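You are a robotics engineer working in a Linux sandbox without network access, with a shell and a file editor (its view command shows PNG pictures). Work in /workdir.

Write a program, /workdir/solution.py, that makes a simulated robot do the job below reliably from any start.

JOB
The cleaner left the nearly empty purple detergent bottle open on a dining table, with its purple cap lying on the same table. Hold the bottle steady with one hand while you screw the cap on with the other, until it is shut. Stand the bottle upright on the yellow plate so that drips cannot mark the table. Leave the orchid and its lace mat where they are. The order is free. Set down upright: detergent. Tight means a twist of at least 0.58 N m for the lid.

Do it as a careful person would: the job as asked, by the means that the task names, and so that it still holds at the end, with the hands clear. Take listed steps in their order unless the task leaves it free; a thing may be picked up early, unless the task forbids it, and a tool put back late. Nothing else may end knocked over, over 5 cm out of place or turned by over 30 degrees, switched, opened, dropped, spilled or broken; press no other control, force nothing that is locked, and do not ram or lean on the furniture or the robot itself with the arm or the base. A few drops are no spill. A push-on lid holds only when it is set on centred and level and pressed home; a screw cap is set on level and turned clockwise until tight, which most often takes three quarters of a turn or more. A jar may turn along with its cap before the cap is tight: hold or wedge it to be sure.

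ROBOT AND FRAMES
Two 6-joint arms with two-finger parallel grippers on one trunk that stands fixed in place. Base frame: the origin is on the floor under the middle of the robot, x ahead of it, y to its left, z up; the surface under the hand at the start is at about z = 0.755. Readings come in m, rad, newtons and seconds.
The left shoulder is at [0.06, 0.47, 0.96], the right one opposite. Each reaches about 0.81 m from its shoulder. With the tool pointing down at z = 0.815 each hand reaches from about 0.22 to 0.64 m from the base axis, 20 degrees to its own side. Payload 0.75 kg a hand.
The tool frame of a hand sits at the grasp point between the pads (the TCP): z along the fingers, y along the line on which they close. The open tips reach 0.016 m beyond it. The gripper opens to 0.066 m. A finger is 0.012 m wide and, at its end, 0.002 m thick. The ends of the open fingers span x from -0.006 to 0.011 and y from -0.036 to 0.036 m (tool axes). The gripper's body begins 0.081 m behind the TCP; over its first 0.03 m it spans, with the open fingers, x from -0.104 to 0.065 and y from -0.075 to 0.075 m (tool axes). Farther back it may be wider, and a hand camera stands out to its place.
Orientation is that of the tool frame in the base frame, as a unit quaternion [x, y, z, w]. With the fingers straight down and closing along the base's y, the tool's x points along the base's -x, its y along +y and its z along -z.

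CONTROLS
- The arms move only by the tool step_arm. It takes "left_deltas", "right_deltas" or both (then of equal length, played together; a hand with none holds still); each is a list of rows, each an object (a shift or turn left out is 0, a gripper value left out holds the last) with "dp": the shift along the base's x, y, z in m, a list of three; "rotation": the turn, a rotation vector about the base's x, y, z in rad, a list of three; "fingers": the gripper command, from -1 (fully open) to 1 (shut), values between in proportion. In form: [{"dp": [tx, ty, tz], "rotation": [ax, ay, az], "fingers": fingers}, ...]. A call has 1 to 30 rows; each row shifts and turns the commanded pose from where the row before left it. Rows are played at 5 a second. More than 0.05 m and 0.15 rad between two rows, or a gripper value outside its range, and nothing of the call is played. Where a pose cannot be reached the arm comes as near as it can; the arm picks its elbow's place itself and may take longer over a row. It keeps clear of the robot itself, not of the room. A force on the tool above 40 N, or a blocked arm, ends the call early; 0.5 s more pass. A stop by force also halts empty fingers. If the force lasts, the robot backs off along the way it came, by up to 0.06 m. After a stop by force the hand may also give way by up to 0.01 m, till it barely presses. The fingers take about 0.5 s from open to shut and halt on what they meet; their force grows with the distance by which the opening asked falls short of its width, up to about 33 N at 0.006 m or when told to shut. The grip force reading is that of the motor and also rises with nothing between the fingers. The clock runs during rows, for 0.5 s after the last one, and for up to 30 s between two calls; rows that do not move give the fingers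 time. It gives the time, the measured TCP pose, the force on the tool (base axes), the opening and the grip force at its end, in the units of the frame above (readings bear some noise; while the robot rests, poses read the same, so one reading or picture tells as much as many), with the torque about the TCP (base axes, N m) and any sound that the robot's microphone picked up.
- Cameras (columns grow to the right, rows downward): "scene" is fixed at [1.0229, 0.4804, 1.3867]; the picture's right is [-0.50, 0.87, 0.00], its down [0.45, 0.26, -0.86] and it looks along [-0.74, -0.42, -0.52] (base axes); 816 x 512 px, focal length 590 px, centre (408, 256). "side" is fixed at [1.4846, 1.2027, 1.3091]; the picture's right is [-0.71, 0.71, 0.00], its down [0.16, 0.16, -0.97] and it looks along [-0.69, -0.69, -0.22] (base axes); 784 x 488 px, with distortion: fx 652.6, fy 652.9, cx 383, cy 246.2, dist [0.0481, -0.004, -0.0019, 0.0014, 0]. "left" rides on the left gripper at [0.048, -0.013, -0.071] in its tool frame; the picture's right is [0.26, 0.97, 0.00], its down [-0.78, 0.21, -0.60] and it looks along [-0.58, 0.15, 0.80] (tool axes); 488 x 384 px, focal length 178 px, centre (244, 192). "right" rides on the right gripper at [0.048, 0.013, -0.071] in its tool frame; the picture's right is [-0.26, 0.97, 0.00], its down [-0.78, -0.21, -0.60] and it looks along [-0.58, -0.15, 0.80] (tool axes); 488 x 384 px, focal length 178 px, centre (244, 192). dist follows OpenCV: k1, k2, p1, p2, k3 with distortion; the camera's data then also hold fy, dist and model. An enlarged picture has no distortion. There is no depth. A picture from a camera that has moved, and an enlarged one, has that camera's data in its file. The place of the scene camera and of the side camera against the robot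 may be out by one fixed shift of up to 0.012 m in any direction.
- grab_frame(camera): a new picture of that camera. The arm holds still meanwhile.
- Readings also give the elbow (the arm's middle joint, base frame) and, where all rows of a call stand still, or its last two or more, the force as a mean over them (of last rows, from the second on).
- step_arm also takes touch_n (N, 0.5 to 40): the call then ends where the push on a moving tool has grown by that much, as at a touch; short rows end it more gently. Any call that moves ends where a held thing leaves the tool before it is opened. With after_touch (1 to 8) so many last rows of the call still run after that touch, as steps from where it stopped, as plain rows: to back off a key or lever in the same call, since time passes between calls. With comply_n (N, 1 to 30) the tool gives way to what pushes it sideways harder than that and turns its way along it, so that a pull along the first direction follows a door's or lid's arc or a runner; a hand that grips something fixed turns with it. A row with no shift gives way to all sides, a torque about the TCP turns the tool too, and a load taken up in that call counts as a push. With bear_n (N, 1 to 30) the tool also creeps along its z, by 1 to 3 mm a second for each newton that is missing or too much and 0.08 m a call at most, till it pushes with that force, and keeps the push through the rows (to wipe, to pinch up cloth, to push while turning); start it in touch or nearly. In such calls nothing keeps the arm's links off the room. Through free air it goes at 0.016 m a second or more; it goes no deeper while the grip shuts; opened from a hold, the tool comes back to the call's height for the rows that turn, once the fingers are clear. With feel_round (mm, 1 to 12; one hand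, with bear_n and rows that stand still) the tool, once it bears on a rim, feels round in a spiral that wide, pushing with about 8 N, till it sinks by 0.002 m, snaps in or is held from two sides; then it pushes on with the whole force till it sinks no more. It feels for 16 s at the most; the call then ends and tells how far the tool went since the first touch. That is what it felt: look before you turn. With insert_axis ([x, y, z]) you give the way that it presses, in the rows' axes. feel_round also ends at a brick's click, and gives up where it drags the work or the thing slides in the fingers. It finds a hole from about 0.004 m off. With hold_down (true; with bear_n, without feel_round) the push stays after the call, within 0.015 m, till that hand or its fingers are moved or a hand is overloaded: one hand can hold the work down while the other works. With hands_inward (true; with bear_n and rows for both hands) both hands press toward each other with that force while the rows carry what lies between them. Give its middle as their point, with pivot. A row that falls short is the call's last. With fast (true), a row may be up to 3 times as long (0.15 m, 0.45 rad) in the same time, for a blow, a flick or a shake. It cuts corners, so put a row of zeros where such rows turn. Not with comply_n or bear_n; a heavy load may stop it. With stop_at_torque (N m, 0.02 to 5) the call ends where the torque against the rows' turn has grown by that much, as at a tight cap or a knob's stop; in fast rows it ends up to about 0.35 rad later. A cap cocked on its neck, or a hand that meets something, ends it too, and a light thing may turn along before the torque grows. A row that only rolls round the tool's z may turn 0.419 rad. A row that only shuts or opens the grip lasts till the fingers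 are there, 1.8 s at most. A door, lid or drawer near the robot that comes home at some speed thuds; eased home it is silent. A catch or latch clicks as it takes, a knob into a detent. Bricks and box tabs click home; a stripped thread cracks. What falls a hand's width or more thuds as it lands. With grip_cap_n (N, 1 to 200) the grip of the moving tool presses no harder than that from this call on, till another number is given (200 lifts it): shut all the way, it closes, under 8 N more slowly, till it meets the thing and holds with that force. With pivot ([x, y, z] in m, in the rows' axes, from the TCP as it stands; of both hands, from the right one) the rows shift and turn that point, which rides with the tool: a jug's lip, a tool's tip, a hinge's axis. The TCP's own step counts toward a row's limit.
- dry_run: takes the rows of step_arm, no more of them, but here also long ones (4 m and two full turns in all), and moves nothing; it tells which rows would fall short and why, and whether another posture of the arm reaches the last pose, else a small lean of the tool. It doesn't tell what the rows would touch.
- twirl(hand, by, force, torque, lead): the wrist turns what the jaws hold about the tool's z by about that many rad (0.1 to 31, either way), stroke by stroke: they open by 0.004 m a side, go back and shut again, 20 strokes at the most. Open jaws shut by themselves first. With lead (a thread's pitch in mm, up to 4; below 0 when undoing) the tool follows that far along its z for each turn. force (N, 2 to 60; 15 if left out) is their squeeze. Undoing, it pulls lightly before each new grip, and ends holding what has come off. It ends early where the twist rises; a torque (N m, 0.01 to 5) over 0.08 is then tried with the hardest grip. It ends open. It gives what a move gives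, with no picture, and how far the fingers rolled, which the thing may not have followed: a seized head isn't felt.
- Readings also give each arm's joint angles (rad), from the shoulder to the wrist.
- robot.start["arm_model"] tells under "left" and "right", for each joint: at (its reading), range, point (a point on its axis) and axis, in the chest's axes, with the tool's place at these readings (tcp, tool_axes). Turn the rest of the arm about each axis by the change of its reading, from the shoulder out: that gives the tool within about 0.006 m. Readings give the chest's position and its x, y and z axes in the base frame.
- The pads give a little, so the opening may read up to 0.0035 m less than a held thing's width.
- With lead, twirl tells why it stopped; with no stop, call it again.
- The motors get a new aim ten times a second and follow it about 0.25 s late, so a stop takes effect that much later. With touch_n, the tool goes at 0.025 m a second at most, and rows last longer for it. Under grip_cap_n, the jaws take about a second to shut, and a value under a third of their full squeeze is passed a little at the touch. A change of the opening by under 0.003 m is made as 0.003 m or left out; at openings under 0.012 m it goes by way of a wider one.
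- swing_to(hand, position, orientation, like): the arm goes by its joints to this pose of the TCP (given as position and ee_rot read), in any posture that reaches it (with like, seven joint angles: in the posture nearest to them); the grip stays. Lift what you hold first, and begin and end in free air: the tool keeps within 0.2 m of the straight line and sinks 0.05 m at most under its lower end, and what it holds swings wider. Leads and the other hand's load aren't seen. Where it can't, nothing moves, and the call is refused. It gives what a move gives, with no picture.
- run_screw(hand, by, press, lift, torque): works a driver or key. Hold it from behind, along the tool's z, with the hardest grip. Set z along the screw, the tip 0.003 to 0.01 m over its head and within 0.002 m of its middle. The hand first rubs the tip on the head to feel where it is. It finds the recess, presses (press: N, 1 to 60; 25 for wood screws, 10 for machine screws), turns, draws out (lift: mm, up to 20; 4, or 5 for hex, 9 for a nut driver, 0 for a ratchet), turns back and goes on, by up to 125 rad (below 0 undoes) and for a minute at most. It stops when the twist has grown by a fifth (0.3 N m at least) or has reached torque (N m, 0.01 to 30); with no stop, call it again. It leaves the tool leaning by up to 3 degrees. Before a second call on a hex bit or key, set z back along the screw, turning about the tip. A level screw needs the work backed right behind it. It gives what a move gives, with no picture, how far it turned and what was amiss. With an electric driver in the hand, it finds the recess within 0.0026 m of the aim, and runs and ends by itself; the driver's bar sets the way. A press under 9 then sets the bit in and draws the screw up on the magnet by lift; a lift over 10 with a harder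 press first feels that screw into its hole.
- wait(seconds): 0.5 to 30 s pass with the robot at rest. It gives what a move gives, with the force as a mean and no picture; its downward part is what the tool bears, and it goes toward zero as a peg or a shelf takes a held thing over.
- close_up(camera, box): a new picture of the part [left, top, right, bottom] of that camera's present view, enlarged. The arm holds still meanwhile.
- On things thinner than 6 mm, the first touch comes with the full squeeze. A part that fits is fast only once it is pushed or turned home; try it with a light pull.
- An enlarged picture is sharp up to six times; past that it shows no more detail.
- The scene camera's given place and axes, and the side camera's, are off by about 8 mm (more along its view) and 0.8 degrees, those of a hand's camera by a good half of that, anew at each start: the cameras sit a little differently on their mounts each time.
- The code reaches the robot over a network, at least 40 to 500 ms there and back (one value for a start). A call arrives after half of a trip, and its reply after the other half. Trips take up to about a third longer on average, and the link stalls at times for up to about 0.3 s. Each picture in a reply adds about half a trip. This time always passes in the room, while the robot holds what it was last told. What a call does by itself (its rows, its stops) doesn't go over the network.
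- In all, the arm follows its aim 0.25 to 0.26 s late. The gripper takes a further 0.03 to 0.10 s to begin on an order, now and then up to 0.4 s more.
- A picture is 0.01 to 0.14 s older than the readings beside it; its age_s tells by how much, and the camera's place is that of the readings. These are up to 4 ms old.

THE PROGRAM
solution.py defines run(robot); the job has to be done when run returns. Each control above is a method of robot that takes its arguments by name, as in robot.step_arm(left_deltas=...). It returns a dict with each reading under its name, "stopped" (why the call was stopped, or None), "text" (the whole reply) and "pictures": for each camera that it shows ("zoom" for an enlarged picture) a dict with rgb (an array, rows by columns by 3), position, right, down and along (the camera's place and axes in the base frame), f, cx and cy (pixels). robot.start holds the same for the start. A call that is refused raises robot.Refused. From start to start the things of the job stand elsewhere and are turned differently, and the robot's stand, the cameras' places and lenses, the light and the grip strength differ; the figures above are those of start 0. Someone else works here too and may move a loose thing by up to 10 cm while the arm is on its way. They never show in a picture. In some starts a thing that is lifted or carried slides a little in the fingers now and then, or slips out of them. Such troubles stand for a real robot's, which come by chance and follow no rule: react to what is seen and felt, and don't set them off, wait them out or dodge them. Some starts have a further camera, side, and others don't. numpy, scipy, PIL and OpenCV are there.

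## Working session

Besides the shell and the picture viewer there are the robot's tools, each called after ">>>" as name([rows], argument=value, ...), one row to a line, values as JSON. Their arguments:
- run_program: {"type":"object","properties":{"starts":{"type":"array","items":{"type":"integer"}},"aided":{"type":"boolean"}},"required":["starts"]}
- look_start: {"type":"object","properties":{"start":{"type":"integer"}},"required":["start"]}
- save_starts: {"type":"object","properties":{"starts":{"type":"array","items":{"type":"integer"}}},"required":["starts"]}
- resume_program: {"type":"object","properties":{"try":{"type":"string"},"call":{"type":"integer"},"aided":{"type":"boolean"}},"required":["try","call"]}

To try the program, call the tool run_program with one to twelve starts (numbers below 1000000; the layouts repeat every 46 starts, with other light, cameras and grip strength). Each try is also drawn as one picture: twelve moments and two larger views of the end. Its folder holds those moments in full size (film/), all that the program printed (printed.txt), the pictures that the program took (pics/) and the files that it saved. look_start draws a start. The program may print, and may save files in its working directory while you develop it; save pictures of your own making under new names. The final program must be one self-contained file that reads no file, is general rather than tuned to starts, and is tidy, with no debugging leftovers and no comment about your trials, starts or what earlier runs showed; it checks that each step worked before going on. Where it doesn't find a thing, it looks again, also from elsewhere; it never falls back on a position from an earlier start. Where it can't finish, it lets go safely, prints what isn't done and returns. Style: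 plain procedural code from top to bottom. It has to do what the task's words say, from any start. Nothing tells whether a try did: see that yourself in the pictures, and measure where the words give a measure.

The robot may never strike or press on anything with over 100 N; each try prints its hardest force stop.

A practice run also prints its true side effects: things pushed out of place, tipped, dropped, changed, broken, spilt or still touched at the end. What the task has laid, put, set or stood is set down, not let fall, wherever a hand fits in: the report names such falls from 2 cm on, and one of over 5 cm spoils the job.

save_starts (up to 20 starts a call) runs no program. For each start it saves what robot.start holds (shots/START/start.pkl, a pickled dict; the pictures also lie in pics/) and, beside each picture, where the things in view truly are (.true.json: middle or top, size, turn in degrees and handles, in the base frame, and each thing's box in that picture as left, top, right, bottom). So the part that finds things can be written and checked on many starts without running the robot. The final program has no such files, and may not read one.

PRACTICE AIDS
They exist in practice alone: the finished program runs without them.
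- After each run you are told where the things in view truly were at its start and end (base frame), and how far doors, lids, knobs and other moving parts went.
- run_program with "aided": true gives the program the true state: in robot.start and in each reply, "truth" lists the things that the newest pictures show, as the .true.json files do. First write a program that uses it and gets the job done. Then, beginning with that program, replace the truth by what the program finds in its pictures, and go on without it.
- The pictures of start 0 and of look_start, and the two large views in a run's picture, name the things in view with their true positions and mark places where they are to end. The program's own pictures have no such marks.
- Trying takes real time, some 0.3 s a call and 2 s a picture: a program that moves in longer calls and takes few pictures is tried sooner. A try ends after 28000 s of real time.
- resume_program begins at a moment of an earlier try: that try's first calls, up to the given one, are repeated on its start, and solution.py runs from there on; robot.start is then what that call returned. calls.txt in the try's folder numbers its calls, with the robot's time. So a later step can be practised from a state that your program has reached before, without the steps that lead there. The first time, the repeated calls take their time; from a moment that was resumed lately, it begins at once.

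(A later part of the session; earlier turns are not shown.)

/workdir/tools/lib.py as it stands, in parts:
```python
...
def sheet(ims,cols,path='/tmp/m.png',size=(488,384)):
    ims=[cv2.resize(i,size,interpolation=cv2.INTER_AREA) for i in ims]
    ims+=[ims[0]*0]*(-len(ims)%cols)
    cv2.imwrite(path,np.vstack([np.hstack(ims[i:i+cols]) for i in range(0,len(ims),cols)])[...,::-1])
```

```bash
cd /workdir; cut -c1-230 runs/006_start0/dev.txt
```

```text
   #1 step_arm right 16 [  -0.5 -136.5   -7.6]   t 3.9 p [ 280.2 -210.7 1081.7] F [7.5 8.9 7.4] M [-0.34, 0.26, 0.06] w 0.066 0.1 
   #2 step_arm left 14 [  5.4 106.4  -9.5]   t 7.4 p [ 320.5  269.3 1079.3] F [ 9.  -7.6  6.2] M [0.31, 0.29, -0.08] w 0.066 0.1 
LOOK 1 run seen ['bottle', 'cap', 'plate'] sighted ['left', 'right', 'scene'] held [] ('s', ['160:0.74', '90:0.94', '286:0.87']) ('l', ['111:0.81', '60:0.93', '178:1.00']) ('r', ['138:0.88', '25:1.00', '107:1.00'])
     err ('l', array([ 1.8,  3.2, -0.3, -2. ,  0.3,  0.4])) ('r', array([ 1. , -2.5, -0.5,  0.6,  5.6, -2.7]))
      bottle [460.5 -47.8 754.8] yaw 32 lean 0.0 | true [461. -48. 869.] off [-0.4  0.1 -0.2] yaw 32.0 tilt 0 [0.755, 0.983]
      cap [517.7  91.9 755.7] yaw -9 lean 0.0 | true [516.  92. 775.] off [ 1.7 -0.1  0.7] yaw -135.0 tilt 0 [0.755, 0.795]
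      plate [483.1 269.  754.7] yaw -2 lean 0.0 | true [481. 269. 762.] off [ 2.1 -0.  -0.3] yaw -135.0 tilt 0 [0.755, 0.77]
PLAN cap left tilt 10 heading -25 goal [483.1 269.  759. ] -15 0.1s
   #9 step_arm left 13 [ 186.7 -176.6 -248.2]   t 16.8 p [504.4 101.  830.8] F [-17.   16.1   1.7] M [-0.16, -0.34, -0.12] w 0.066 0.1 
   #10 step_arm left 3 [ 2.1 -6.2  0.2]   t 18.0 p [506.4  93.7 830. ] F [-18.3  16.5   0.5] M [-0.19, -0.35, -0.01] w 0.066 0.0 
LOOK 2 reach_for seen ['bottle', 'cap', 'plate'] sighted ['left', 'right', 'scene'] held [] ('s', ['125:0.79', '71:0.94', '282:0.99']) ('l', ['0:0.00', '203:0.99', '168:1.00']) ('r', ['113:0.89', '16:1.00', '85:1.00'])
     err ('l', array([ 1.4,  2. ,  1.7, -1.6,  0.6,  0.7])) ('r', array([ 1. , -2.3, -0.7,  0.6,  5.5, -2.7]))
      bottle [460.7 -47.6 754.8] yaw 32 lean 0.0 | true [461. -48. 869.] off [-0.2  0.4 -0.2] yaw 32.0 tilt 0 [0.755, 0.983]
      cap [517.3  92.  755.7] yaw -9 lean 0.0 | true [516.  92. 775.] off [1.3 0.  0.7] yaw -135.0 tilt 0 [0.755, 0.795]
      plate [483.2 269.  754.7] yaw -2 lean 0.1 | true [481. 269. 762.] off [ 2.2  0.  -0.3] yaw -135.0 tilt 0 [0.755, 0.77]
   #14 step_arm left 4 [  2.2  -0.5 -10.7]   t 20.4 p [509.1  90.5 822. ] F [ 3.2 -4.1  5. ] M [0.31, 0.31, 0.05] w 0.066 0.0 
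   #15 step_arm left 3 [ 0.1  1.9 -4.7]   t 21.7 p [508.9  90.8 818.3] F [ 1.2 -1.3  5.7] M [0.29, 0.31, 0.05] w 0.066 0.1 
LOOK 3 reach_for seen ['bottle', 'cap', 'plate'] sighted ['left', 'right', 'scene'] held [] ('s', ['124:0.82', '64:0.97', '285:0.99']) ('l', ['0:0.00', '213:0.94', '0:0.00']) ('r', ['110:0.83', '14:1.00', '83:0.98'])
     err ('l', array([ 1.2,  1.8,  2.2, -1.4,  0. ,  0.6])) ('r', array([ 1. , -2.5, -0.9,  0.6,  5.5, -2.7]))
      bottle [460.5 -47.7 754.8] yaw 32 lean 0.1 | true [461. -48. 869.] off [-0.4  0.2 -0.2] yaw 32.0 tilt 0 [0.755, 0.983]
      cap [517.3  91.8 755.7] yaw -9 lean 0.0 | true [516.  92. 775.] off [ 1.3 -0.2  0.7] yaw -135.0 tilt 0 [0.755, 0.795]
      plate [483.2 269.1 754.6] yaw -2 lean 0.1 | true [481. 269. 762.] off [ 2.2  0.1 -0.4] yaw -135.0 tilt 0 [0.755, 0.77]
   #19 step_arm left 3 [ 1.   1.5 -5.5]   t 23.9 p [507.9  92.1 811.2] F [-13.6  10.7   2.3] M [0.02, -0.12, 0.01] w 0.066 0.0 
   #20 step_arm left 2 [ 1.8  0.5 -0.2]   t 25.0 p [509.5  93.  810.7] F [-18.   15.8   1.8] M [-0.21, -0.37, -0.02] w 0.066 0.1 
   #21 step_arm left 7 [  5.   -2.2 -26.4]   t 27.1 p [513.5  92.4 784. ] F [-16.1  13.9   4.1] M [0.34, 0.24, 0.02] w 0.066 0.0 
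   #22 step_arm left 2 [0 0 0] {'grip_cap_n': 200} [1.0] t 28.3 p [514.9  91.6 783.9] F [-7.7  6.5  4.8] M [0.13, 0.31, 0.08] w 0.0566 32.8 
   #23 step_arm left 4 [ 0.  0. 28.]   t 29.8 p [510.9  95.4 788.6] F [-0.5  0.2 -7.2] M [-0.29, -0.31, 0.0] w 0.0566 33.2 
   #24 step_arm left 3 [ 4.  -3.8 23.3]   t 31.1 p [514.9  91.6 807.3] F [ 3.6 -3.8 -7.5] M [-0.07, -0.24, -0.07] w 0.0566 33.5 
   #25 step_arm left 2 [0.  0.  4.6]   t 32.1 p [516.6  90.8 815. ] F [ 21.9 -19.4  -5.4] M [0.27, 0.29, 0.0] w 0.0566 32.8 
LOOK 4 carry seen ['bottle', 'cap', 'plate'] sighted ['left', 'right', 'scene'] held ['cap'] ('s', ['123:0.80', '37:0.95', '284:0.99']) ('l', ['16:1.00', '152:0.76', '0:0.00']) ('r', ['117:0.83', '0:0.00', '87:1.00'])
     err ('l', array([ 1.9,  1.4,  1.3, -1.5,  0.2,  0.1])) ('r', array([ 1.3, -2.2, -1.1,  0.6,  5.5, -2.6]))
      bottle [460.9 -47.3 754.8] yaw 32 lean 0.1 | true [461. -48. 869.] off [ 0.   0.6 -0.2] yaw 32.0 tilt 0 [0.755, 0.983]
      cap [520.6  90.5 786.2] yaw -9 lean 0.5 | true [520.  91. 806.] off [ 0.6 -0.4  0.2] yaw -135.0 tilt 1 [0.785, 0.826]
      plate [483.2 269.1 754.6] yaw -1 lean 0.1 | true [481. 269. 762.] off [ 2.2  0.2 -0.4] yaw -135.0 tilt 0 [0.755, 0.77]
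   #29 step_arm left 17 [-37.3 178.5   0.8]   t 37.1 p [479.3 265.8 826.9] F [14.8 -7.8 -5.7] M [0.24, 0.34, -0.02] w 0.0566 33.3 
LOOK 5 carry seen ['bottle', 'plate'] sighted ['left', 'right', 'scene'] held ['cap'] ('s', ['165:0.68', '221:1.00', '38:0.11']) ('l', ['0:0.00', '130:0.90', '170:0.40']) ('r', ['160:0.90', '93:1.00', '21:0.33'])
     err ('l', array([-11.7,   8.8,   1.2,  -4.5,  -6.3,  -0.3])) ('r', array([ 1. , -2.5, -1.9,  0.6,  5.3, -2.5]))
      bottle [461.2 -47.1 754.8] yaw 32 lean 0.1 | true [461. -48. 869.] off [ 0.3  0.9 -0.2] yaw 32.0 tilt 0 [0.755, 0.983]
      plate [483.4 269.2 754.8] yaw -1 lean 0.1 | true [481. 269. 762.] off [ 2.3  0.2 -0.2] yaw -135.0 tilt 0 [0.755, 0.77]
      cap [484.9 265.6 795.6] yaw -14 lean 1.2 | true [482. 266. 817.] off [ 3.  -0.8 -1.4] yaw -140.0 tilt 2 [0.797, 0.838]
   #33 step_arm left 7 [ -1.4   3.1 -20.2]   t 40.5 p [481.9 268.1 820.9] F [ 5.4 -4.   3.4] M [0.25, 0.37, -0.06] w 0.0566 32.9 
   #34 step_arm left 6 [ -3.4   1.4 -15.7]   t 42.3 p [478.9 269.3 810.5] F [ 2.1 -0.4  5.9] M [0.13, 0.42, -0.01] w 0.0566 33.1 
   #35 step_arm left 6 [ -1.1   0.5 -16.9]   t 44.2 p [476.4 270.4 791.2] F [-10.6   5.6   3.1] M [-0.18, -0.25, 0.03] w 0.0566 33.0 
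   #36 step_arm left 2 [ 0.8 -0.3 -2.4]   t 45.3 p [477.6 269.1 790.7] F [-1.1 -0.2  5.8] M [0.24, 0.33, -0.09] w 0.0566 32.1 
   #37 step_arm left 2 [-0.1  0.7 -2. ]   t 46.4 p [477.5 269.6 789.4] F [-0.1  0.1  6.7] M [0.23, 0.26, -0.09] w 0.0566 32.9 
LOOK 6 carry seen ['bottle', 'plate'] sighted ['left', 'right', 'scene'] held ['cap'] ('s', ['164:0.68', '214:0.95', '54:0.48']) ('l', ['0:0.00', '127:0.98', '157:0.56']) ('r', ['162:0.90', '88:0.95', '21:0.38'])
     err ('l', array([-2.2,  5.3,  1.8, -2.1, -1.3, -0.2])) ('r', array([ 1.1, -2.8, -2. ,  0.6,  5.2, -2.4]))
      bottle [461.2 -47.  754.9] yaw 32 lean 0.1 | true [461. -48. 869.] off [ 0.3  0.9 -0.1] yaw 32.0 tilt 0 [0.755, 0.983]
      plate [483.4 269.3 754.8] yaw -1 lean 0.1 | true [481. 269. 762.] off [ 2.4  0.3 -0.2] yaw -135.0 tilt 0 [0.755, 0.77]
      cap [482.1 267.5 757.9] yaw -15 lean 6.0 | true [480. 270. 780.] off [ 0.2 -1.6 -2.2] yaw -141.0 tilt 3 [0.758, 0.802]
   #41 step_arm left 2 [0 0 0] {'grip_cap_n': 200} [-1.0] t 48.9 p [477.9 269.6 789. ] F [ 0.8 -0.3  5.1] M [0.1, 0.38, 0.08] w 0.066 0.1 
   #42 step_arm left 6 [-10.1   7.8  53.5]   t 50.8 p [466.4 279.6 824.1] F [13.  -7.4 -6.9] M [-0.2, -0.33, 0.04] w 0.066 0.0 
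LOOK 7 carry seen ['bottle', 'cap', 'plate'] sighted ['left', 'right', 'scene'] held [] ('s', ['160:0.67', '232:1.00', '96:0.66']) ('l', ['0:0.00', '193:1.00', '199:0.78']) ('r', ['162:0.89', '97:0.95', '29:0.52'])
     err ('l', array([ 0.3,  2.3,  1.4, -1.4, -0.7, -0.2])) ('r', array([ 1.1, -2.8, -2. ,  0.6,  5.2, -2.4]))
      bottle [461.1 -47.1 755. ] yaw 33 lean 0.1 | true [461. -48. 869.] off [0.2 0.8 0. ] yaw 32.0 tilt 0 [0.755, 0.983]
      plate [483.1 269.1 754.5] yaw -1 lean 0.1 | true [481. 269. 762.] off [ 2.1  0.1 -0.5] yaw -135.0 tilt 0 [0.755, 0.77]
      cap [483.9 268.2 758.1] yaw -15 lean 6.0 | true [481. 269. 779.] off [ 1.   0.1 -1. ] yaw -140.0 tilt 0 [0.759, 0.799]
PLAN bottle left tilt 40 heading -22 goal [373.1  90.  755. ] -95 0.1s
   #46 step_arm right 3 [-0.7  5.2 -0.1]   t 53.2 p [ 280.9 -205.  1081.5] F [8.8 7.2 6.4] M [-0.28, 0.32, 0.06] w 0.066 0.0 
   #47 step_arm left 16 [ -37.7 -316.2  162.5]   t 57.0 p [ 433.2  -36.  1000.5] F [ 1.7 -2.2  6.8] M [0.26, 0.31, 0.18] w 0.066 0.1 
   #48 step_arm left 4 [ -3.7  -0.1 -10.3]   t 58.5 p [430.4 -36.  990.1] F [ 2.2 -2.5  6. ] M [0.39, 0.14, 0.18] w 0.066 0.0 
   #49 step_arm left 2 [-1.6 -0.1 -2.5]   t 59.6 p [428.6 -37.1 984.5] F [ 2.8 -6.3  4.7] M [0.43, 0.05, 0.15] w 0.066 0.1 
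LOOK 8 reach_for seen ['bottle', 'plate'] sighted ['left', 'right', 'scene'] held [] ('s', ['159:0.75', '283:0.99', '94:0.26']) ('l', ['216:0.96', '22:1.00', '0:0.00']) ('r', ['156:0.85', '111:0.89', '38:0.53'])
     err ('l', array([-0.4,  4.8,  0.7, -1.4,  0.9,  0. ])) ('r', array([ 3.6, -2.7, -2.3,  0.4,  5.3, -2.7]))
      bottle [460.6 -47.7 755. ] yaw 32 lean 0.1 | true [461. -48. 869.] off [-0.3  0.2 -0. ] yaw 32.0 tilt 0 [0.755, 0.983]
      plate [483.2 269.2 754.7] yaw -1 lean 0.1 | true [481. 269. 762.] off [ 2.2  0.2 -0.3] yaw -135.0 tilt 0 [0.755, 0.77]
      cap [484.5 268.1 758. ] yaw -15 lean 6.0 | true [481. 269. 779.] off [ 1.6 -0.  -1.1] yaw -140.0 tilt 0 [0.759, 0.799]
   #53 step_arm left 4 [ 5.9 -4.  -5.6]   t 62.2 p [430.6 -39.6 978.3] F [-10.   16.5  -0.6] M [0.33, 0.29, 0.19] w 0.066 0.0 
   #54 step_arm left 3 [ 4.4 -2.1 -0.9]   t 63.5 p [435.5 -41.7 977.1] F [-10.2  16.6  -0.2] M [0.27, 0.3, 0.2] w 0.066 0.0 
LOOK 9 reach_for seen ['bottle', 'plate'] sighted ['left', 'right', 'scene'] held [] ('s', ['161:0.75', '286:0.99', '96:0.29']) ('l', ['233:0.97', '0:0.00', '0:0.00']) ('r', ['154:0.87', '111:0.91', '38:0.47'])
     err ('l', array([ 1.5,  3.5,  0.9, -0.9,  1.4,  0.2])) ('r', array([ 3.6, -2.7, -2.7,  0.4,  5.2, -2.7]))
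      bottle [460.5 -47.8 755. ] yaw 33 lean 0.1 | true [461. -48. 869.] off [-0.4  0.1  0. ] yaw 32.0 tilt 0 [0.755, 0.983]
      plate [483.3 269.1 754.7] yaw -1 lean 0.1 | true [481. 269. 762.] off [ 2.2  0.1 -0.3] yaw -135.0 tilt 0 [0.755, 0.77]
      cap [484.6 268.1 758. ] yaw -15 lean 6.0 | true [481. 269. 779.] off [ 1.7 -0.  -1.1] yaw -140.0 tilt 0 [0.759, 0.799]
   #58 step_arm left 2 [ 1.3 -0.5 -2.7]   t 65.8 p [438.2 -43.2 977.5] F [-0.8  1.1  4.3] M [0.3, 0.23, 0.18] w 0.066 0.1 
   #59 step_arm left 2 [-0.7  0.6 -3. ]   t 66.8 p [437.9 -42.4 972. ] F [ 2.8 -6.5  5.1] M [0.27, 0.29, 0.19] w 0.066 0.0 
   #60 step_arm left 7 [ 15.4  -6.5 -19.2]   t 68.9 p [449.9 -48.8 952.3] F [-12.3  19.8  -1.2] M [0.11, 0.0, 0.01] w 0.066 0.0 
   #61 step_arm left 2 [ 2.6 -0.1  0.4]   t 70.0 p [452.2 -49.  951.7] F [-11.9  20.2  -1.1] M [0.15, 0.24, 0.21] w 0.066 0.0 
   #62 step_arm left 2 [0 0 0] {'grip_cap_n': 200} [1.0] t 71.5 p [456.3 -50.8 959.9] F [  4.1 -10.   11.7] M [0.55, 0.21, 0.36] w 0.0508 32.9 
   #63 step_arm left 4 [ 0.  0. 28.]   t 72.9 p [453.8 -48.8 970.1] F [-12.1  20.7  -7.8] M [-0.21, -0.27, -0.19] w 0.0507 32.4 
   #64 step_arm left 3 [ 2.5 -2.  17.8]   t 74.2 p [457.2 -51.2 987.2] F [-0.2 -2.   0.1] M [0.25, 0.31, 0.19] w 0.0507 32.0 
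LOOK 10 carry seen ['bottle', 'plate'] sighted ['left', 'right', 'scene'] held ['bottle'] ('s', ['130:0.59', '286:0.99', '97:0.29']) ('l', ['234:0.93', '0:0.00', '0:0.00']) ('r', ['142:0.75', '111:0.88', '39:0.54'])
     err ('l', array([ 4. ,  2.6,  0.9, -0.2,  2.7,  3. ])) ('r', array([ 1.5, -1.6, -7.8,  0.7,  4.8, -2.8]))
      bottle [463.2 -49.9 782.8] yaw 29 lean 0.5 | true [466. -52. 895.] off [-1.7  1.9  1.8] yaw 26.0 tilt 1 [0.781, 1.01]
      plate [483.3 269.1 754.7] yaw -1 lean 0.1 | true [481. 269. 762.] off [ 2.3  0.1 -0.3] yaw -135.0 tilt 0 [0.755, 0.77]
      cap [484.9 268.  758.1] yaw -15 lean 6.0 | true [481. 269. 779.] off [ 2.  -0.1 -1.1] yaw -140.0 tilt 0 [0.759, 0.799]
   #68 step_arm left 30 [-55.1  91.9   0.1]   t 82.2 p [403.8  41.6 993.4] F [-10.9   7.1  -6.8] M [0.02, -0.35, 0.22] w 0.0506 31.8 
   #69 step_arm left 17 [-29.4  49.    0.1]   t 86.3 p [376.9  92.4 999.1] F [-16.9  12.6  -6.7] M [-0.23, -0.22, 0.25] w 0.0506 32.1 
LOOK 11 carry seen ['bottle', 'cap', 'plate'] sighted ['left', 'right', 'scene'] held ['bottle'] ('s', ['129:0.67', '285:0.99', '95:0.64']) ('l', ['231:0.94', '0:0.00', '0:0.00']) ('r', ['87:0.92', '31:1.00', '0:0.00'])
     err ('l', array([ 3.2,  1.2,  3.5, -2. ,  2.1,  2.2])) ('r', array([ 1.5, -2.6, -7.2,  0.6,  4.7, -2.6]))
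      bottle [368.5  88.8 797.7] yaw -96 lean 2.0 | true [372.  88. 913.] off [ 0.4  1.3 -1.4] yaw -97.0 tilt 1 [0.798, 1.028]
      plate [483.4 269.2 754.8] yaw -1 lean 0.1 | true [481. 269. 762.] off [ 2.4  0.2 -0.2] yaw -135.0 tilt 0 [0.755, 0.77]
      cap [483.7 267.9 758.1] yaw -15 lean 6.0 | true [481. 269. 779.] off [ 0.8 -0.2 -1. ] yaw -140.0 tilt 0 [0.759, 0.799]
   #73 step_arm left 8 [ -1.8   0.3 -24.3]   t 89.5 p [375.   91.3 967.6] F [11.9 -7.9  0.5] M [0.07, 0.32, -0.16] w 0.0506 32.5 
   #74 step_arm left 4 [-0.4  1.1 -9.7]   t 90.9 p [374.4  92.2 956.1] F [ 18.3 -12.3   3.5] M [0.31, 0.31, -0.25] w 0.0506 32.4 
LOOK 12 carry seen ['bottle', 'cap', 'plate'] sighted ['left', 'right', 'scene'] held ['bottle'] ('s', ['123:0.82', '284:0.99', '95:0.71']) ('l', ['233:0.94', '0:0.00', '0:0.00']) ('r', ['107:0.79', '38:1.00', '0:0.00'])
     err ('l', array([ 2. ,  0.5,  4.1, -2.7,  1.7,  1.8])) ('r', array([ 1.9, -3.6, -6.4,  0.6,  4.9, -2.6]))
      bottle [370.6  90.1 755.2] yaw -96 lean 0.6 | true [372.  89. 869.] off [-0.2  1.4  0.2] yaw -96.0 tilt 1 [0.754, 0.984]
      plate [483.4 269.2 754.8] yaw -1 lean 0.2 | true [481. 269. 762.] off [ 2.4  0.2 -0.2] yaw -135.0 tilt 0 [0.755, 0.77]
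      cap [483.5 267.9 758.1] yaw -15 lean 6.0 | true [481. 269. 779.] off [ 0.6 -0.3 -1. ] yaw -140.0 tilt 0 [0.759, 0.799]
   #78 step_arm left 2 [0 0 0] {'grip_cap_n': 200} [-1.0] t 93.2 p [375.   91.8 955.6] F [ 8.4 -6.9 -1.5] M [0.01, -0.18, 0.12] w 0.0656 0.1 
   #79 step_arm left 6 [28.8 22.1 41.4]   t 95.0 p [ 402.   113.8 1008.9] F [-20.   12.1  -5.2] M [-0.08, -0.39, 0.22] w 0.0656 0.0 
LOOK 13 carry seen ['bottle', 'plate'] sighted ['left', 'right', 'scene'] held [] ('s', ['167:0.81', '282:1.00', '96:0.54']) ('l', ['199:0.88', '0:0.00', '0:0.00']) ('r', ['115:0.78', '38:1.00', '0:0.00'])
     err ('l', array([ 3.6,  0.5,  4.1, -1.8,  1.5,  0.5])) ('r', array([ 2. , -6. , -4.5,  0.6,  4.9, -2.5]))
      bottle [371.1  90.6 755. ] yaw -97 lean 0.6 | true [373.  90. 869.] off [-0.7  0.9  0. ] yaw -97.0 tilt 0 [0.755, 0.983]
      plate [483.5 269.2 754.9] yaw -1 lean 0.2 | true [481. 269. 762.] off [ 2.4  0.3 -0.1] yaw -135.0 tilt 0 [0.755, 0.77]
      cap [483.8 268.  758.1] yaw -15 lean 6.0 | true [481. 269. 779.] off [ 0.9 -0.1 -1. ] yaw -140.0 tilt 0 [0.759, 0.799]
   #83 step_arm left 16 [-85.6 155.7  67. ]   t 100.1 p [ 319.5  267.2 1076. ] F [11.3 -5.9  5.7] M [0.14, 0.36, -0.1] w 0.0656 0.0 
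LOOK 14 run seen ['bottle', 'cap', 'plate'] sighted ['left', 'right', 'scene'] held [] ('s', ['168:0.85', '285:0.98', '95:0.25']) ('l', ['167:0.73', '174:0.96', '102:0.75']) ('r', ['116:0.76', '39:0.97', '0:0.00'])
     err ('l', array([ 3.9,  1.6,  2.8, -1.6,  1. ,  0.3])) ('r', array([ 3.1, -5.5, -4.4,  0.6,  5. , -2.4]))
      bottle [371.7  90.9 755. ] yaw -97 lean 0.6 | true [373.  90. 869.] off [-0.2  1.3 -0. ] yaw -97.0 tilt 0 [0.755, 0.983]
      plate [483.1 269.  754.7] yaw -1 lean 0.1 | true [481. 269. 762.] off [ 2.1  0.  -0.3] yaw -135.0 tilt 0 [0.755, 0.77]
      cap [485.  268.3 758.3] yaw -15 lean 6.0 | true [481. 269. 779.] off [ 2.2  0.2 -0.8] yaw -140.0 tilt 0 [0.759, 0.799]
SAVE placed after call 86
   #87 step_arm right 11 [  77.7  195.  -192.3]   t 104.0 p [355.  -15.2 891.6] F [-10.   -8.    5.7] M [-0.33, 0.0, -0.24] w 0.066 0.2 
   #88 step_arm right 2 [ 1.5  3.  -1.6]   t 105.0 p [355.3 -11.9 890. ] F [ -8.6 -10.5   4.9] M [0.26, -0.01, 0.28] w 0.066 0.1 
LOOK 15 reach_for seen ['bottle', 'cap', 'plate'] sighted ['left', 'right', 'scene'] held [] ('s', ['162:0.81', '285:0.98', '96:0.20']) ('l', ['163:0.69', '173:1.00', '103:0.75']) ('r', ['172:0.85', '77:0.29', '0:0.00'])
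     err ('l', array([ 3.5,  3.9,  1.2, -2. ,  0.7,  0.1])) ('r', array([13.5, -3.7, 13. ,  6.2,  3.6, -2.2]))
      bottle [371.8  91.  754.9] yaw -97 lean 0.6 | true [373.  90. 869.] off [-0.1  1.3 -0.2] yaw -97.0 tilt 0 [0.755, 0.983]
      plate [483.1 268.9 754.7] yaw -1 lean 0.2 | true [481. 269. 762.] off [ 2.1 -0.1 -0.3] yaw -135.0 tilt 0 [0.755, 0.77]
      cap [485.3 268.4 758.4] yaw -15 lean 6.0 | true [481. 269. 779.] off [ 2.4  0.2 -0.7] yaw -140.0 tilt 0 [0.759, 0.799]
   #92 step_arm right 7 [ -5.4   8.9 -16.1]   t 108.4 p [350.9  -3.1 871.9] F [-8.6 -9.5  4.8] M [0.38, 0.04, 0.09] w 0.066 0.1 
   #93 step_arm right 3 [-2.1  2.3 -2.5]   t 109.6 p [348.4  -1.4 867.1] F [-7.4 -9.8  2.5] M [0.29, 0.02, 0.16] w 0.066 0.1 
LOOK 16 reach_for seen ['bottle', 'cap', 'plate'] sighted ['left', 'right', 'scene'] held [] ('s', ['162:0.82', '285:0.99', '96:0.20']) ('l', ['156:0.72', '170:1.00', '102:0.75']) ('r', ['151:0.84', '46:0.54', '0:0.00'])
     err ('l', array([ 3.5,  4. ,  1.1, -2. ,  0.8,  0.1])) ('r', array([13.7, -0.4, 14.3,  5.4,  3.6, -2.2]))
      bottle [372.   91.1 754.9] yaw -97 lean 0.6 | true [373.  90. 869.] off [ 0.2  1.3 -0.1] yaw -97.0 tilt 0 [0.755, 0.983]
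      plate [483.1 268.9 754.6] yaw -1 lean 0.2 | true [481. 269. 762.] off [ 2.1 -0.1 -0.4] yaw -135.0 tilt 0 [0.755, 0.77]
      cap [485.4 268.4 758.4] yaw -15 lean 6.0 | true [481. 269. 779.] off [ 2.5  0.3 -0.7] yaw -140.0 tilt 0 [0.759, 0.799]
   #97 step_arm right 2 [ 0.3  1.8 -0.7]   t 111.6 p [349.    0.2 867.3] F [-7.8 -9.6  6.9] M [-0.4, -0.08, -0.1] w 0.066 0.0 
   #98 step_arm right 7 [ 2.8 26.8 -8. ]   t 113.7 p [350.5  27.9 859.9] F [ -8.3 -11.8   5.2] M [0.24, -0.04, 0.3] w 0.066 0.1 
reach True
LOOK 17 run seen ['bottle', 'cap', 'plate'] sighted ['left', 'right', 'scene'] held [] ('s', ['139:0.82', '281:0.98', '96:0.23']) ('l', ['143:0.78', '172:1.00', '102:0.75']) ('r', ['188:0.84', '12:0.67', '0:0.00'])
     err ('l', array([ 3.7,  4.3,  1.2, -2.1,  0.8,  0.1])) ('r', array([13.7,  1.1, 16.2,  5.3,  4. , -2.4]))
      bottle [372.2  91.3 754.9] yaw -97 lean 0.6 | true [373.  90. 869.] off [ 0.3  1.6 -0.1] yaw -97.0 tilt 0 [0.755, 0.983]
      plate [483.1 269.  754.6] yaw -1 lean 0.2 | true [481. 269. 762.] off [ 2.  -0.  -0.4] yaw -135.0 tilt 0 [0.755, 0.77]
      cap [485.4 268.5 758.4] yaw -15 lean 6.0 | true [481. 269. 779.] off [ 2.5  0.3 -0.7] yaw -140.0 tilt 0 [0.759, 0.799]
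   #102 step_arm right 2 [0 0 0] {'grip_cap_n': 200} [1.0] t 116.3 p [350.8  28.3 859.7] F [-7.7 -9.1  5.2] M [0.21, 0.07, 0.07] w 0.0232 33.5 
grasp True
LOOK 18 run seen ['bottle', 'cap', 'plate'] sighted ['left', 'right', 'scene'] held ['bottle'] ('s', ['150:0.79', '283:0.99', '96:0.23']) ('l', ['131:0.73', '173:0.99', '102:0.75']) ('r', ['90:0.99', '12:0.50', '0:0.00'])
     err ('l', array([ 4.2,  4.6,  1.5, -2.1,  0.9,  0.2])) ('r', array([13.4,  1.4, 17. ,  5.1,  3.4, -2.3]))
      bottle [372.1  91.5 755.3] yaw -97 lean 0.8 | true [373.  90. 869.] off [0.6 1.9 0.3] yaw -97.0 tilt 0 [0.755, 0.983]
      plate [483.1 268.9 754.7] yaw -1 lean 0.2 | true [481. 269. 762.] off [ 2.1 -0.1 -0.3] yaw -135.0 tilt 0 [0.755, 0.77]
      cap [485.4 268.5 758.4] yaw -15 lean 6.0 | true [481. 269. 779.] off [ 2.5  0.3 -0.7] yaw -140.0 tilt 0 [0.759, 0.799]
SAVE held after call 105
```

View /workdir/runs/006_start0/film.png

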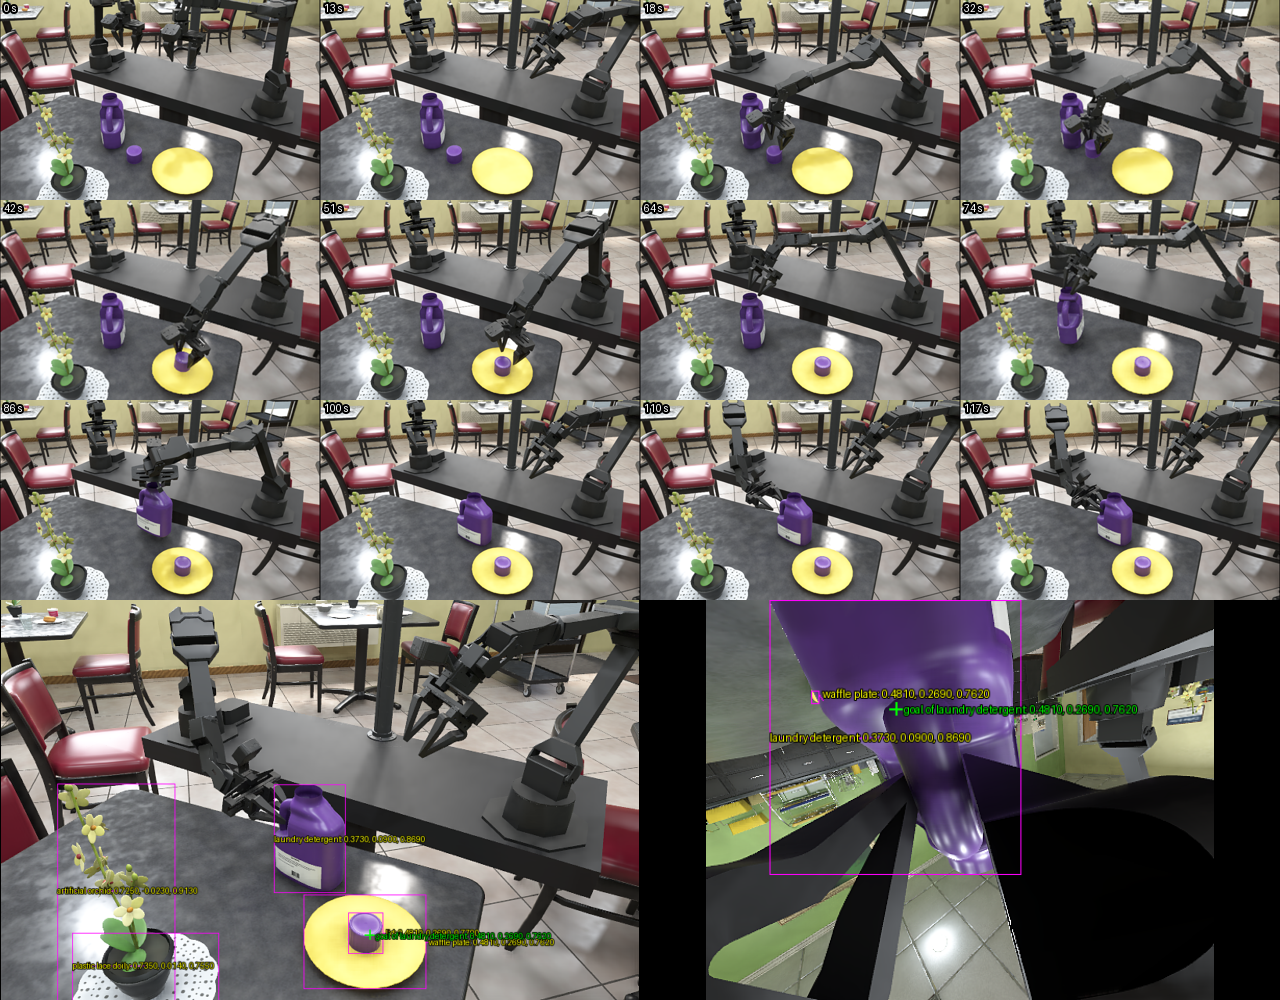

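```bash
cd /workdir; python3 - <<'E'
import cv2,numpy as np
ims=[cv2.imread(f'runs/006_start0/look{n:02d}.jpg') for n in (3,5,9,18)]
cv2.imwrite('/tmp/m.png',np.vstack(ims))
E
ls runs/006_start0/pics | head -30; python3 - <<'E'
import cv2,glob,numpy as np
f=sorted(glob.glob('/workdir/runs/006_start0/pics/*scene*.png'))
print(f)
im=cv2.imread(f[-1])[...,::-1]
print(im[435,425:450].T); print(im[392:415,466].T)
cv2.imwrite('/tmp/z.png',cv2.resize(im[380:460,410:520,::-1],None,fx=8,fy=8,interpolation=cv2.INTER_NEAREST))
E
```

```text
000_left.json
000_left.png
000_right.json
000_right.png
000_scene.json
000_scene.png
000_side.json
000_side.png
004_scene.json
004_scene.png
005_left.json
005_left.png
006_right.json
006_right.png
007_scene.json
007_scene.png
008_left.json
008_left.png
009_right.json
009_right.png
013_scene.json
013_scene.png
014_left.json
014_left.png
015_right.json
015_right.png
018_scene.json
018_scene.png
019_left.json
019_left.png
['/workdir/runs/006_start0/pics/000_scene.png', '/workdir/runs/006_start0/pics/004_scene.png', '/workdir/runs/006_start0/pics/007_scene.png', '/workdir/runs/006_start0/pics/013_scene.png', '/workdir/runs/006_start0/pics/018_scene.png', '/workdir/runs/006_start0/pics/030_scene.png', '/workdir/runs/006_start0/pics/034_scene.png', '/workdir/runs/006_start0/pics/043_scene.png', '/workdir/runs/006_start0/pics/048_scene.png', '/workdir/runs/006_start0/pics/056_scene.png', '/workdir/runs/006_start0/pics/061_scene.png', '/workdir/runs/006_start0/pics/073_scene.png', '/workdir/runs/006_start0/pics/079_scene.png', '/workdir/runs/006_start0/pics/084_scene.png', '/workdir/runs/006_start0/pics/089_scene.png', '/workdir/runs/006_start0/pics/093_scene.png', '/workdir/runs/006_start0/pics/098_scene.png', '/workdir/runs/006_start0/pics/103_scene.png',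 '/workdir/runs/006_start0/pics/108_scene.png', '/workdir/runs/006_start0/pics/112_scene.png']
[[254 255 255 255 255 254 255 255 255 255 255 254 253 254 253 253 255 255
  255 183 168 168 139 150 163]
 [254 255 255 254 255 254 255 255 255 255 255 253 253 255 254 253 254 251
  255 156 136 135 104 112 124]
 [162 163 164 163 164 162 165 164 162 159 157 155 152 151 148 147 150 158
  187 122 124 135 112 125 139]]
[[255 254 254 252 252 253 254 255 218 152 255 255 255 248 240 227 217 213
  204 208 203 189 202]
 [255 254 253 253 253 253 251 252 189 117 241 232 229 217 203 187 176 169
  158 159 153 138 151]
 [224 224 225 224 223 222 227 255 236 181 255 255 255 255 255 253 251 253
  251 255 255 244 255]]
```

View /tmp/m.png

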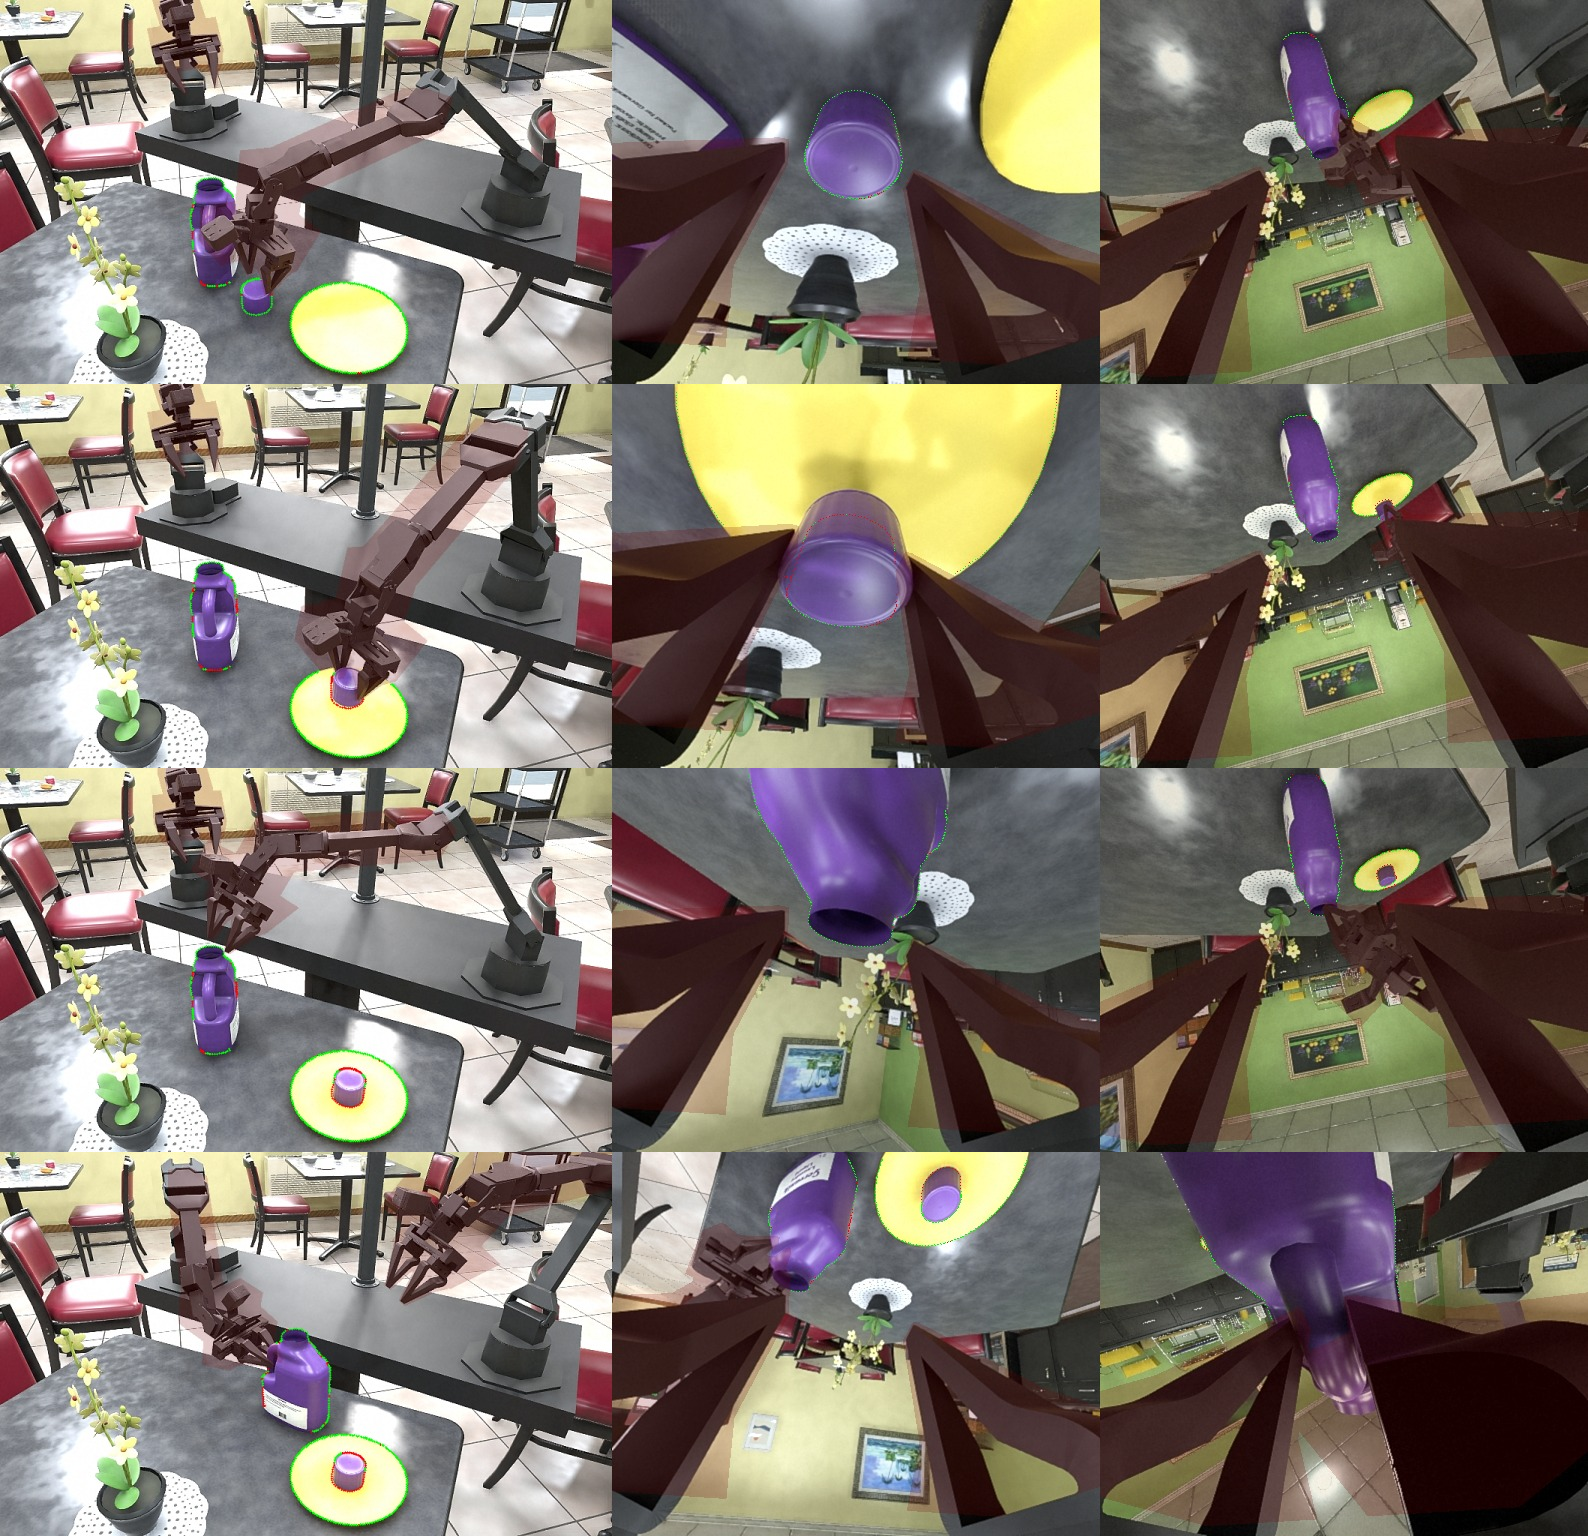

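View /tmp/z.png

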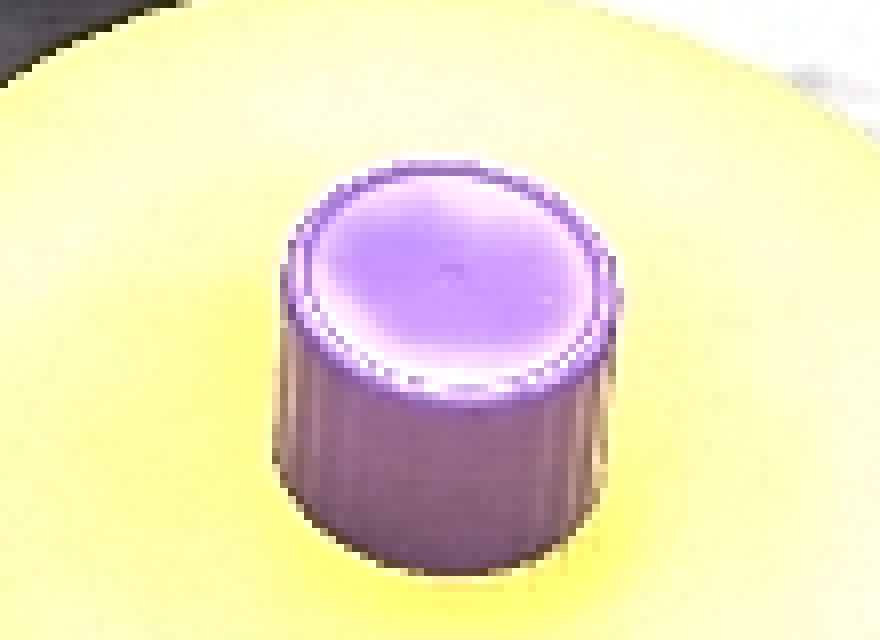

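```bash
cd /workdir; cat > /tmp/f.py <<'E'
exec(open('tools/lib.py').read())
fs=['runs/006_start0/pics/'+x for x in ('034_scene.png','035_left.png','044_left.png','113_left.png','114_right.png')]
for s in (2,9):
    L=sorted(glob.glob(f'runs/006_start{s}/pics/*_left.png')); S=sorted(glob.glob(f'runs/006_start{s}/pics/*_scene.png'))
    fs+=[L[6],L[7],S[-1]]
fs+=[f'shots/{s}/pics/000_{e}.png' for s,e in ((19,'scene'),(19,'left'),(6,'scene'),(13,'left'),(11,'right'),(8,'left'),(12,'scene'),(17,'right'),(1,'scene'))]
ims=[]
for f in fs:
    rgb=cv2.imread(f)[...,::-1].astype(np.float32)
    r, g, b = cv2.split(cv2.GaussianBlur(rgb, (0, 0), 0.8))
    old = np.minimum(b - g, np.minimum(2.2 * (r - g) + 4, 3 * (b - r) + 12)) / (b + 25)
    new = np.min([0.85*(r+b-2*g), 2.2*(r-g)+4, 0.43*(r+25)-(r-b)],axis=0)/(np.maximum(r,b)+25)
    im=(rgb*.6).astype(np.uint8); im[(new>.18)&(old<=.18)]=(0,255,0); im[(new>.18)&(old>.18)]=(0,0,255); im[(new<=.18)&(old>.18)]=(255,0,0)
    ims.append(im)
sheet(ims,4)
E
python3 /tmp/f.py
```

```text
(no output)
```

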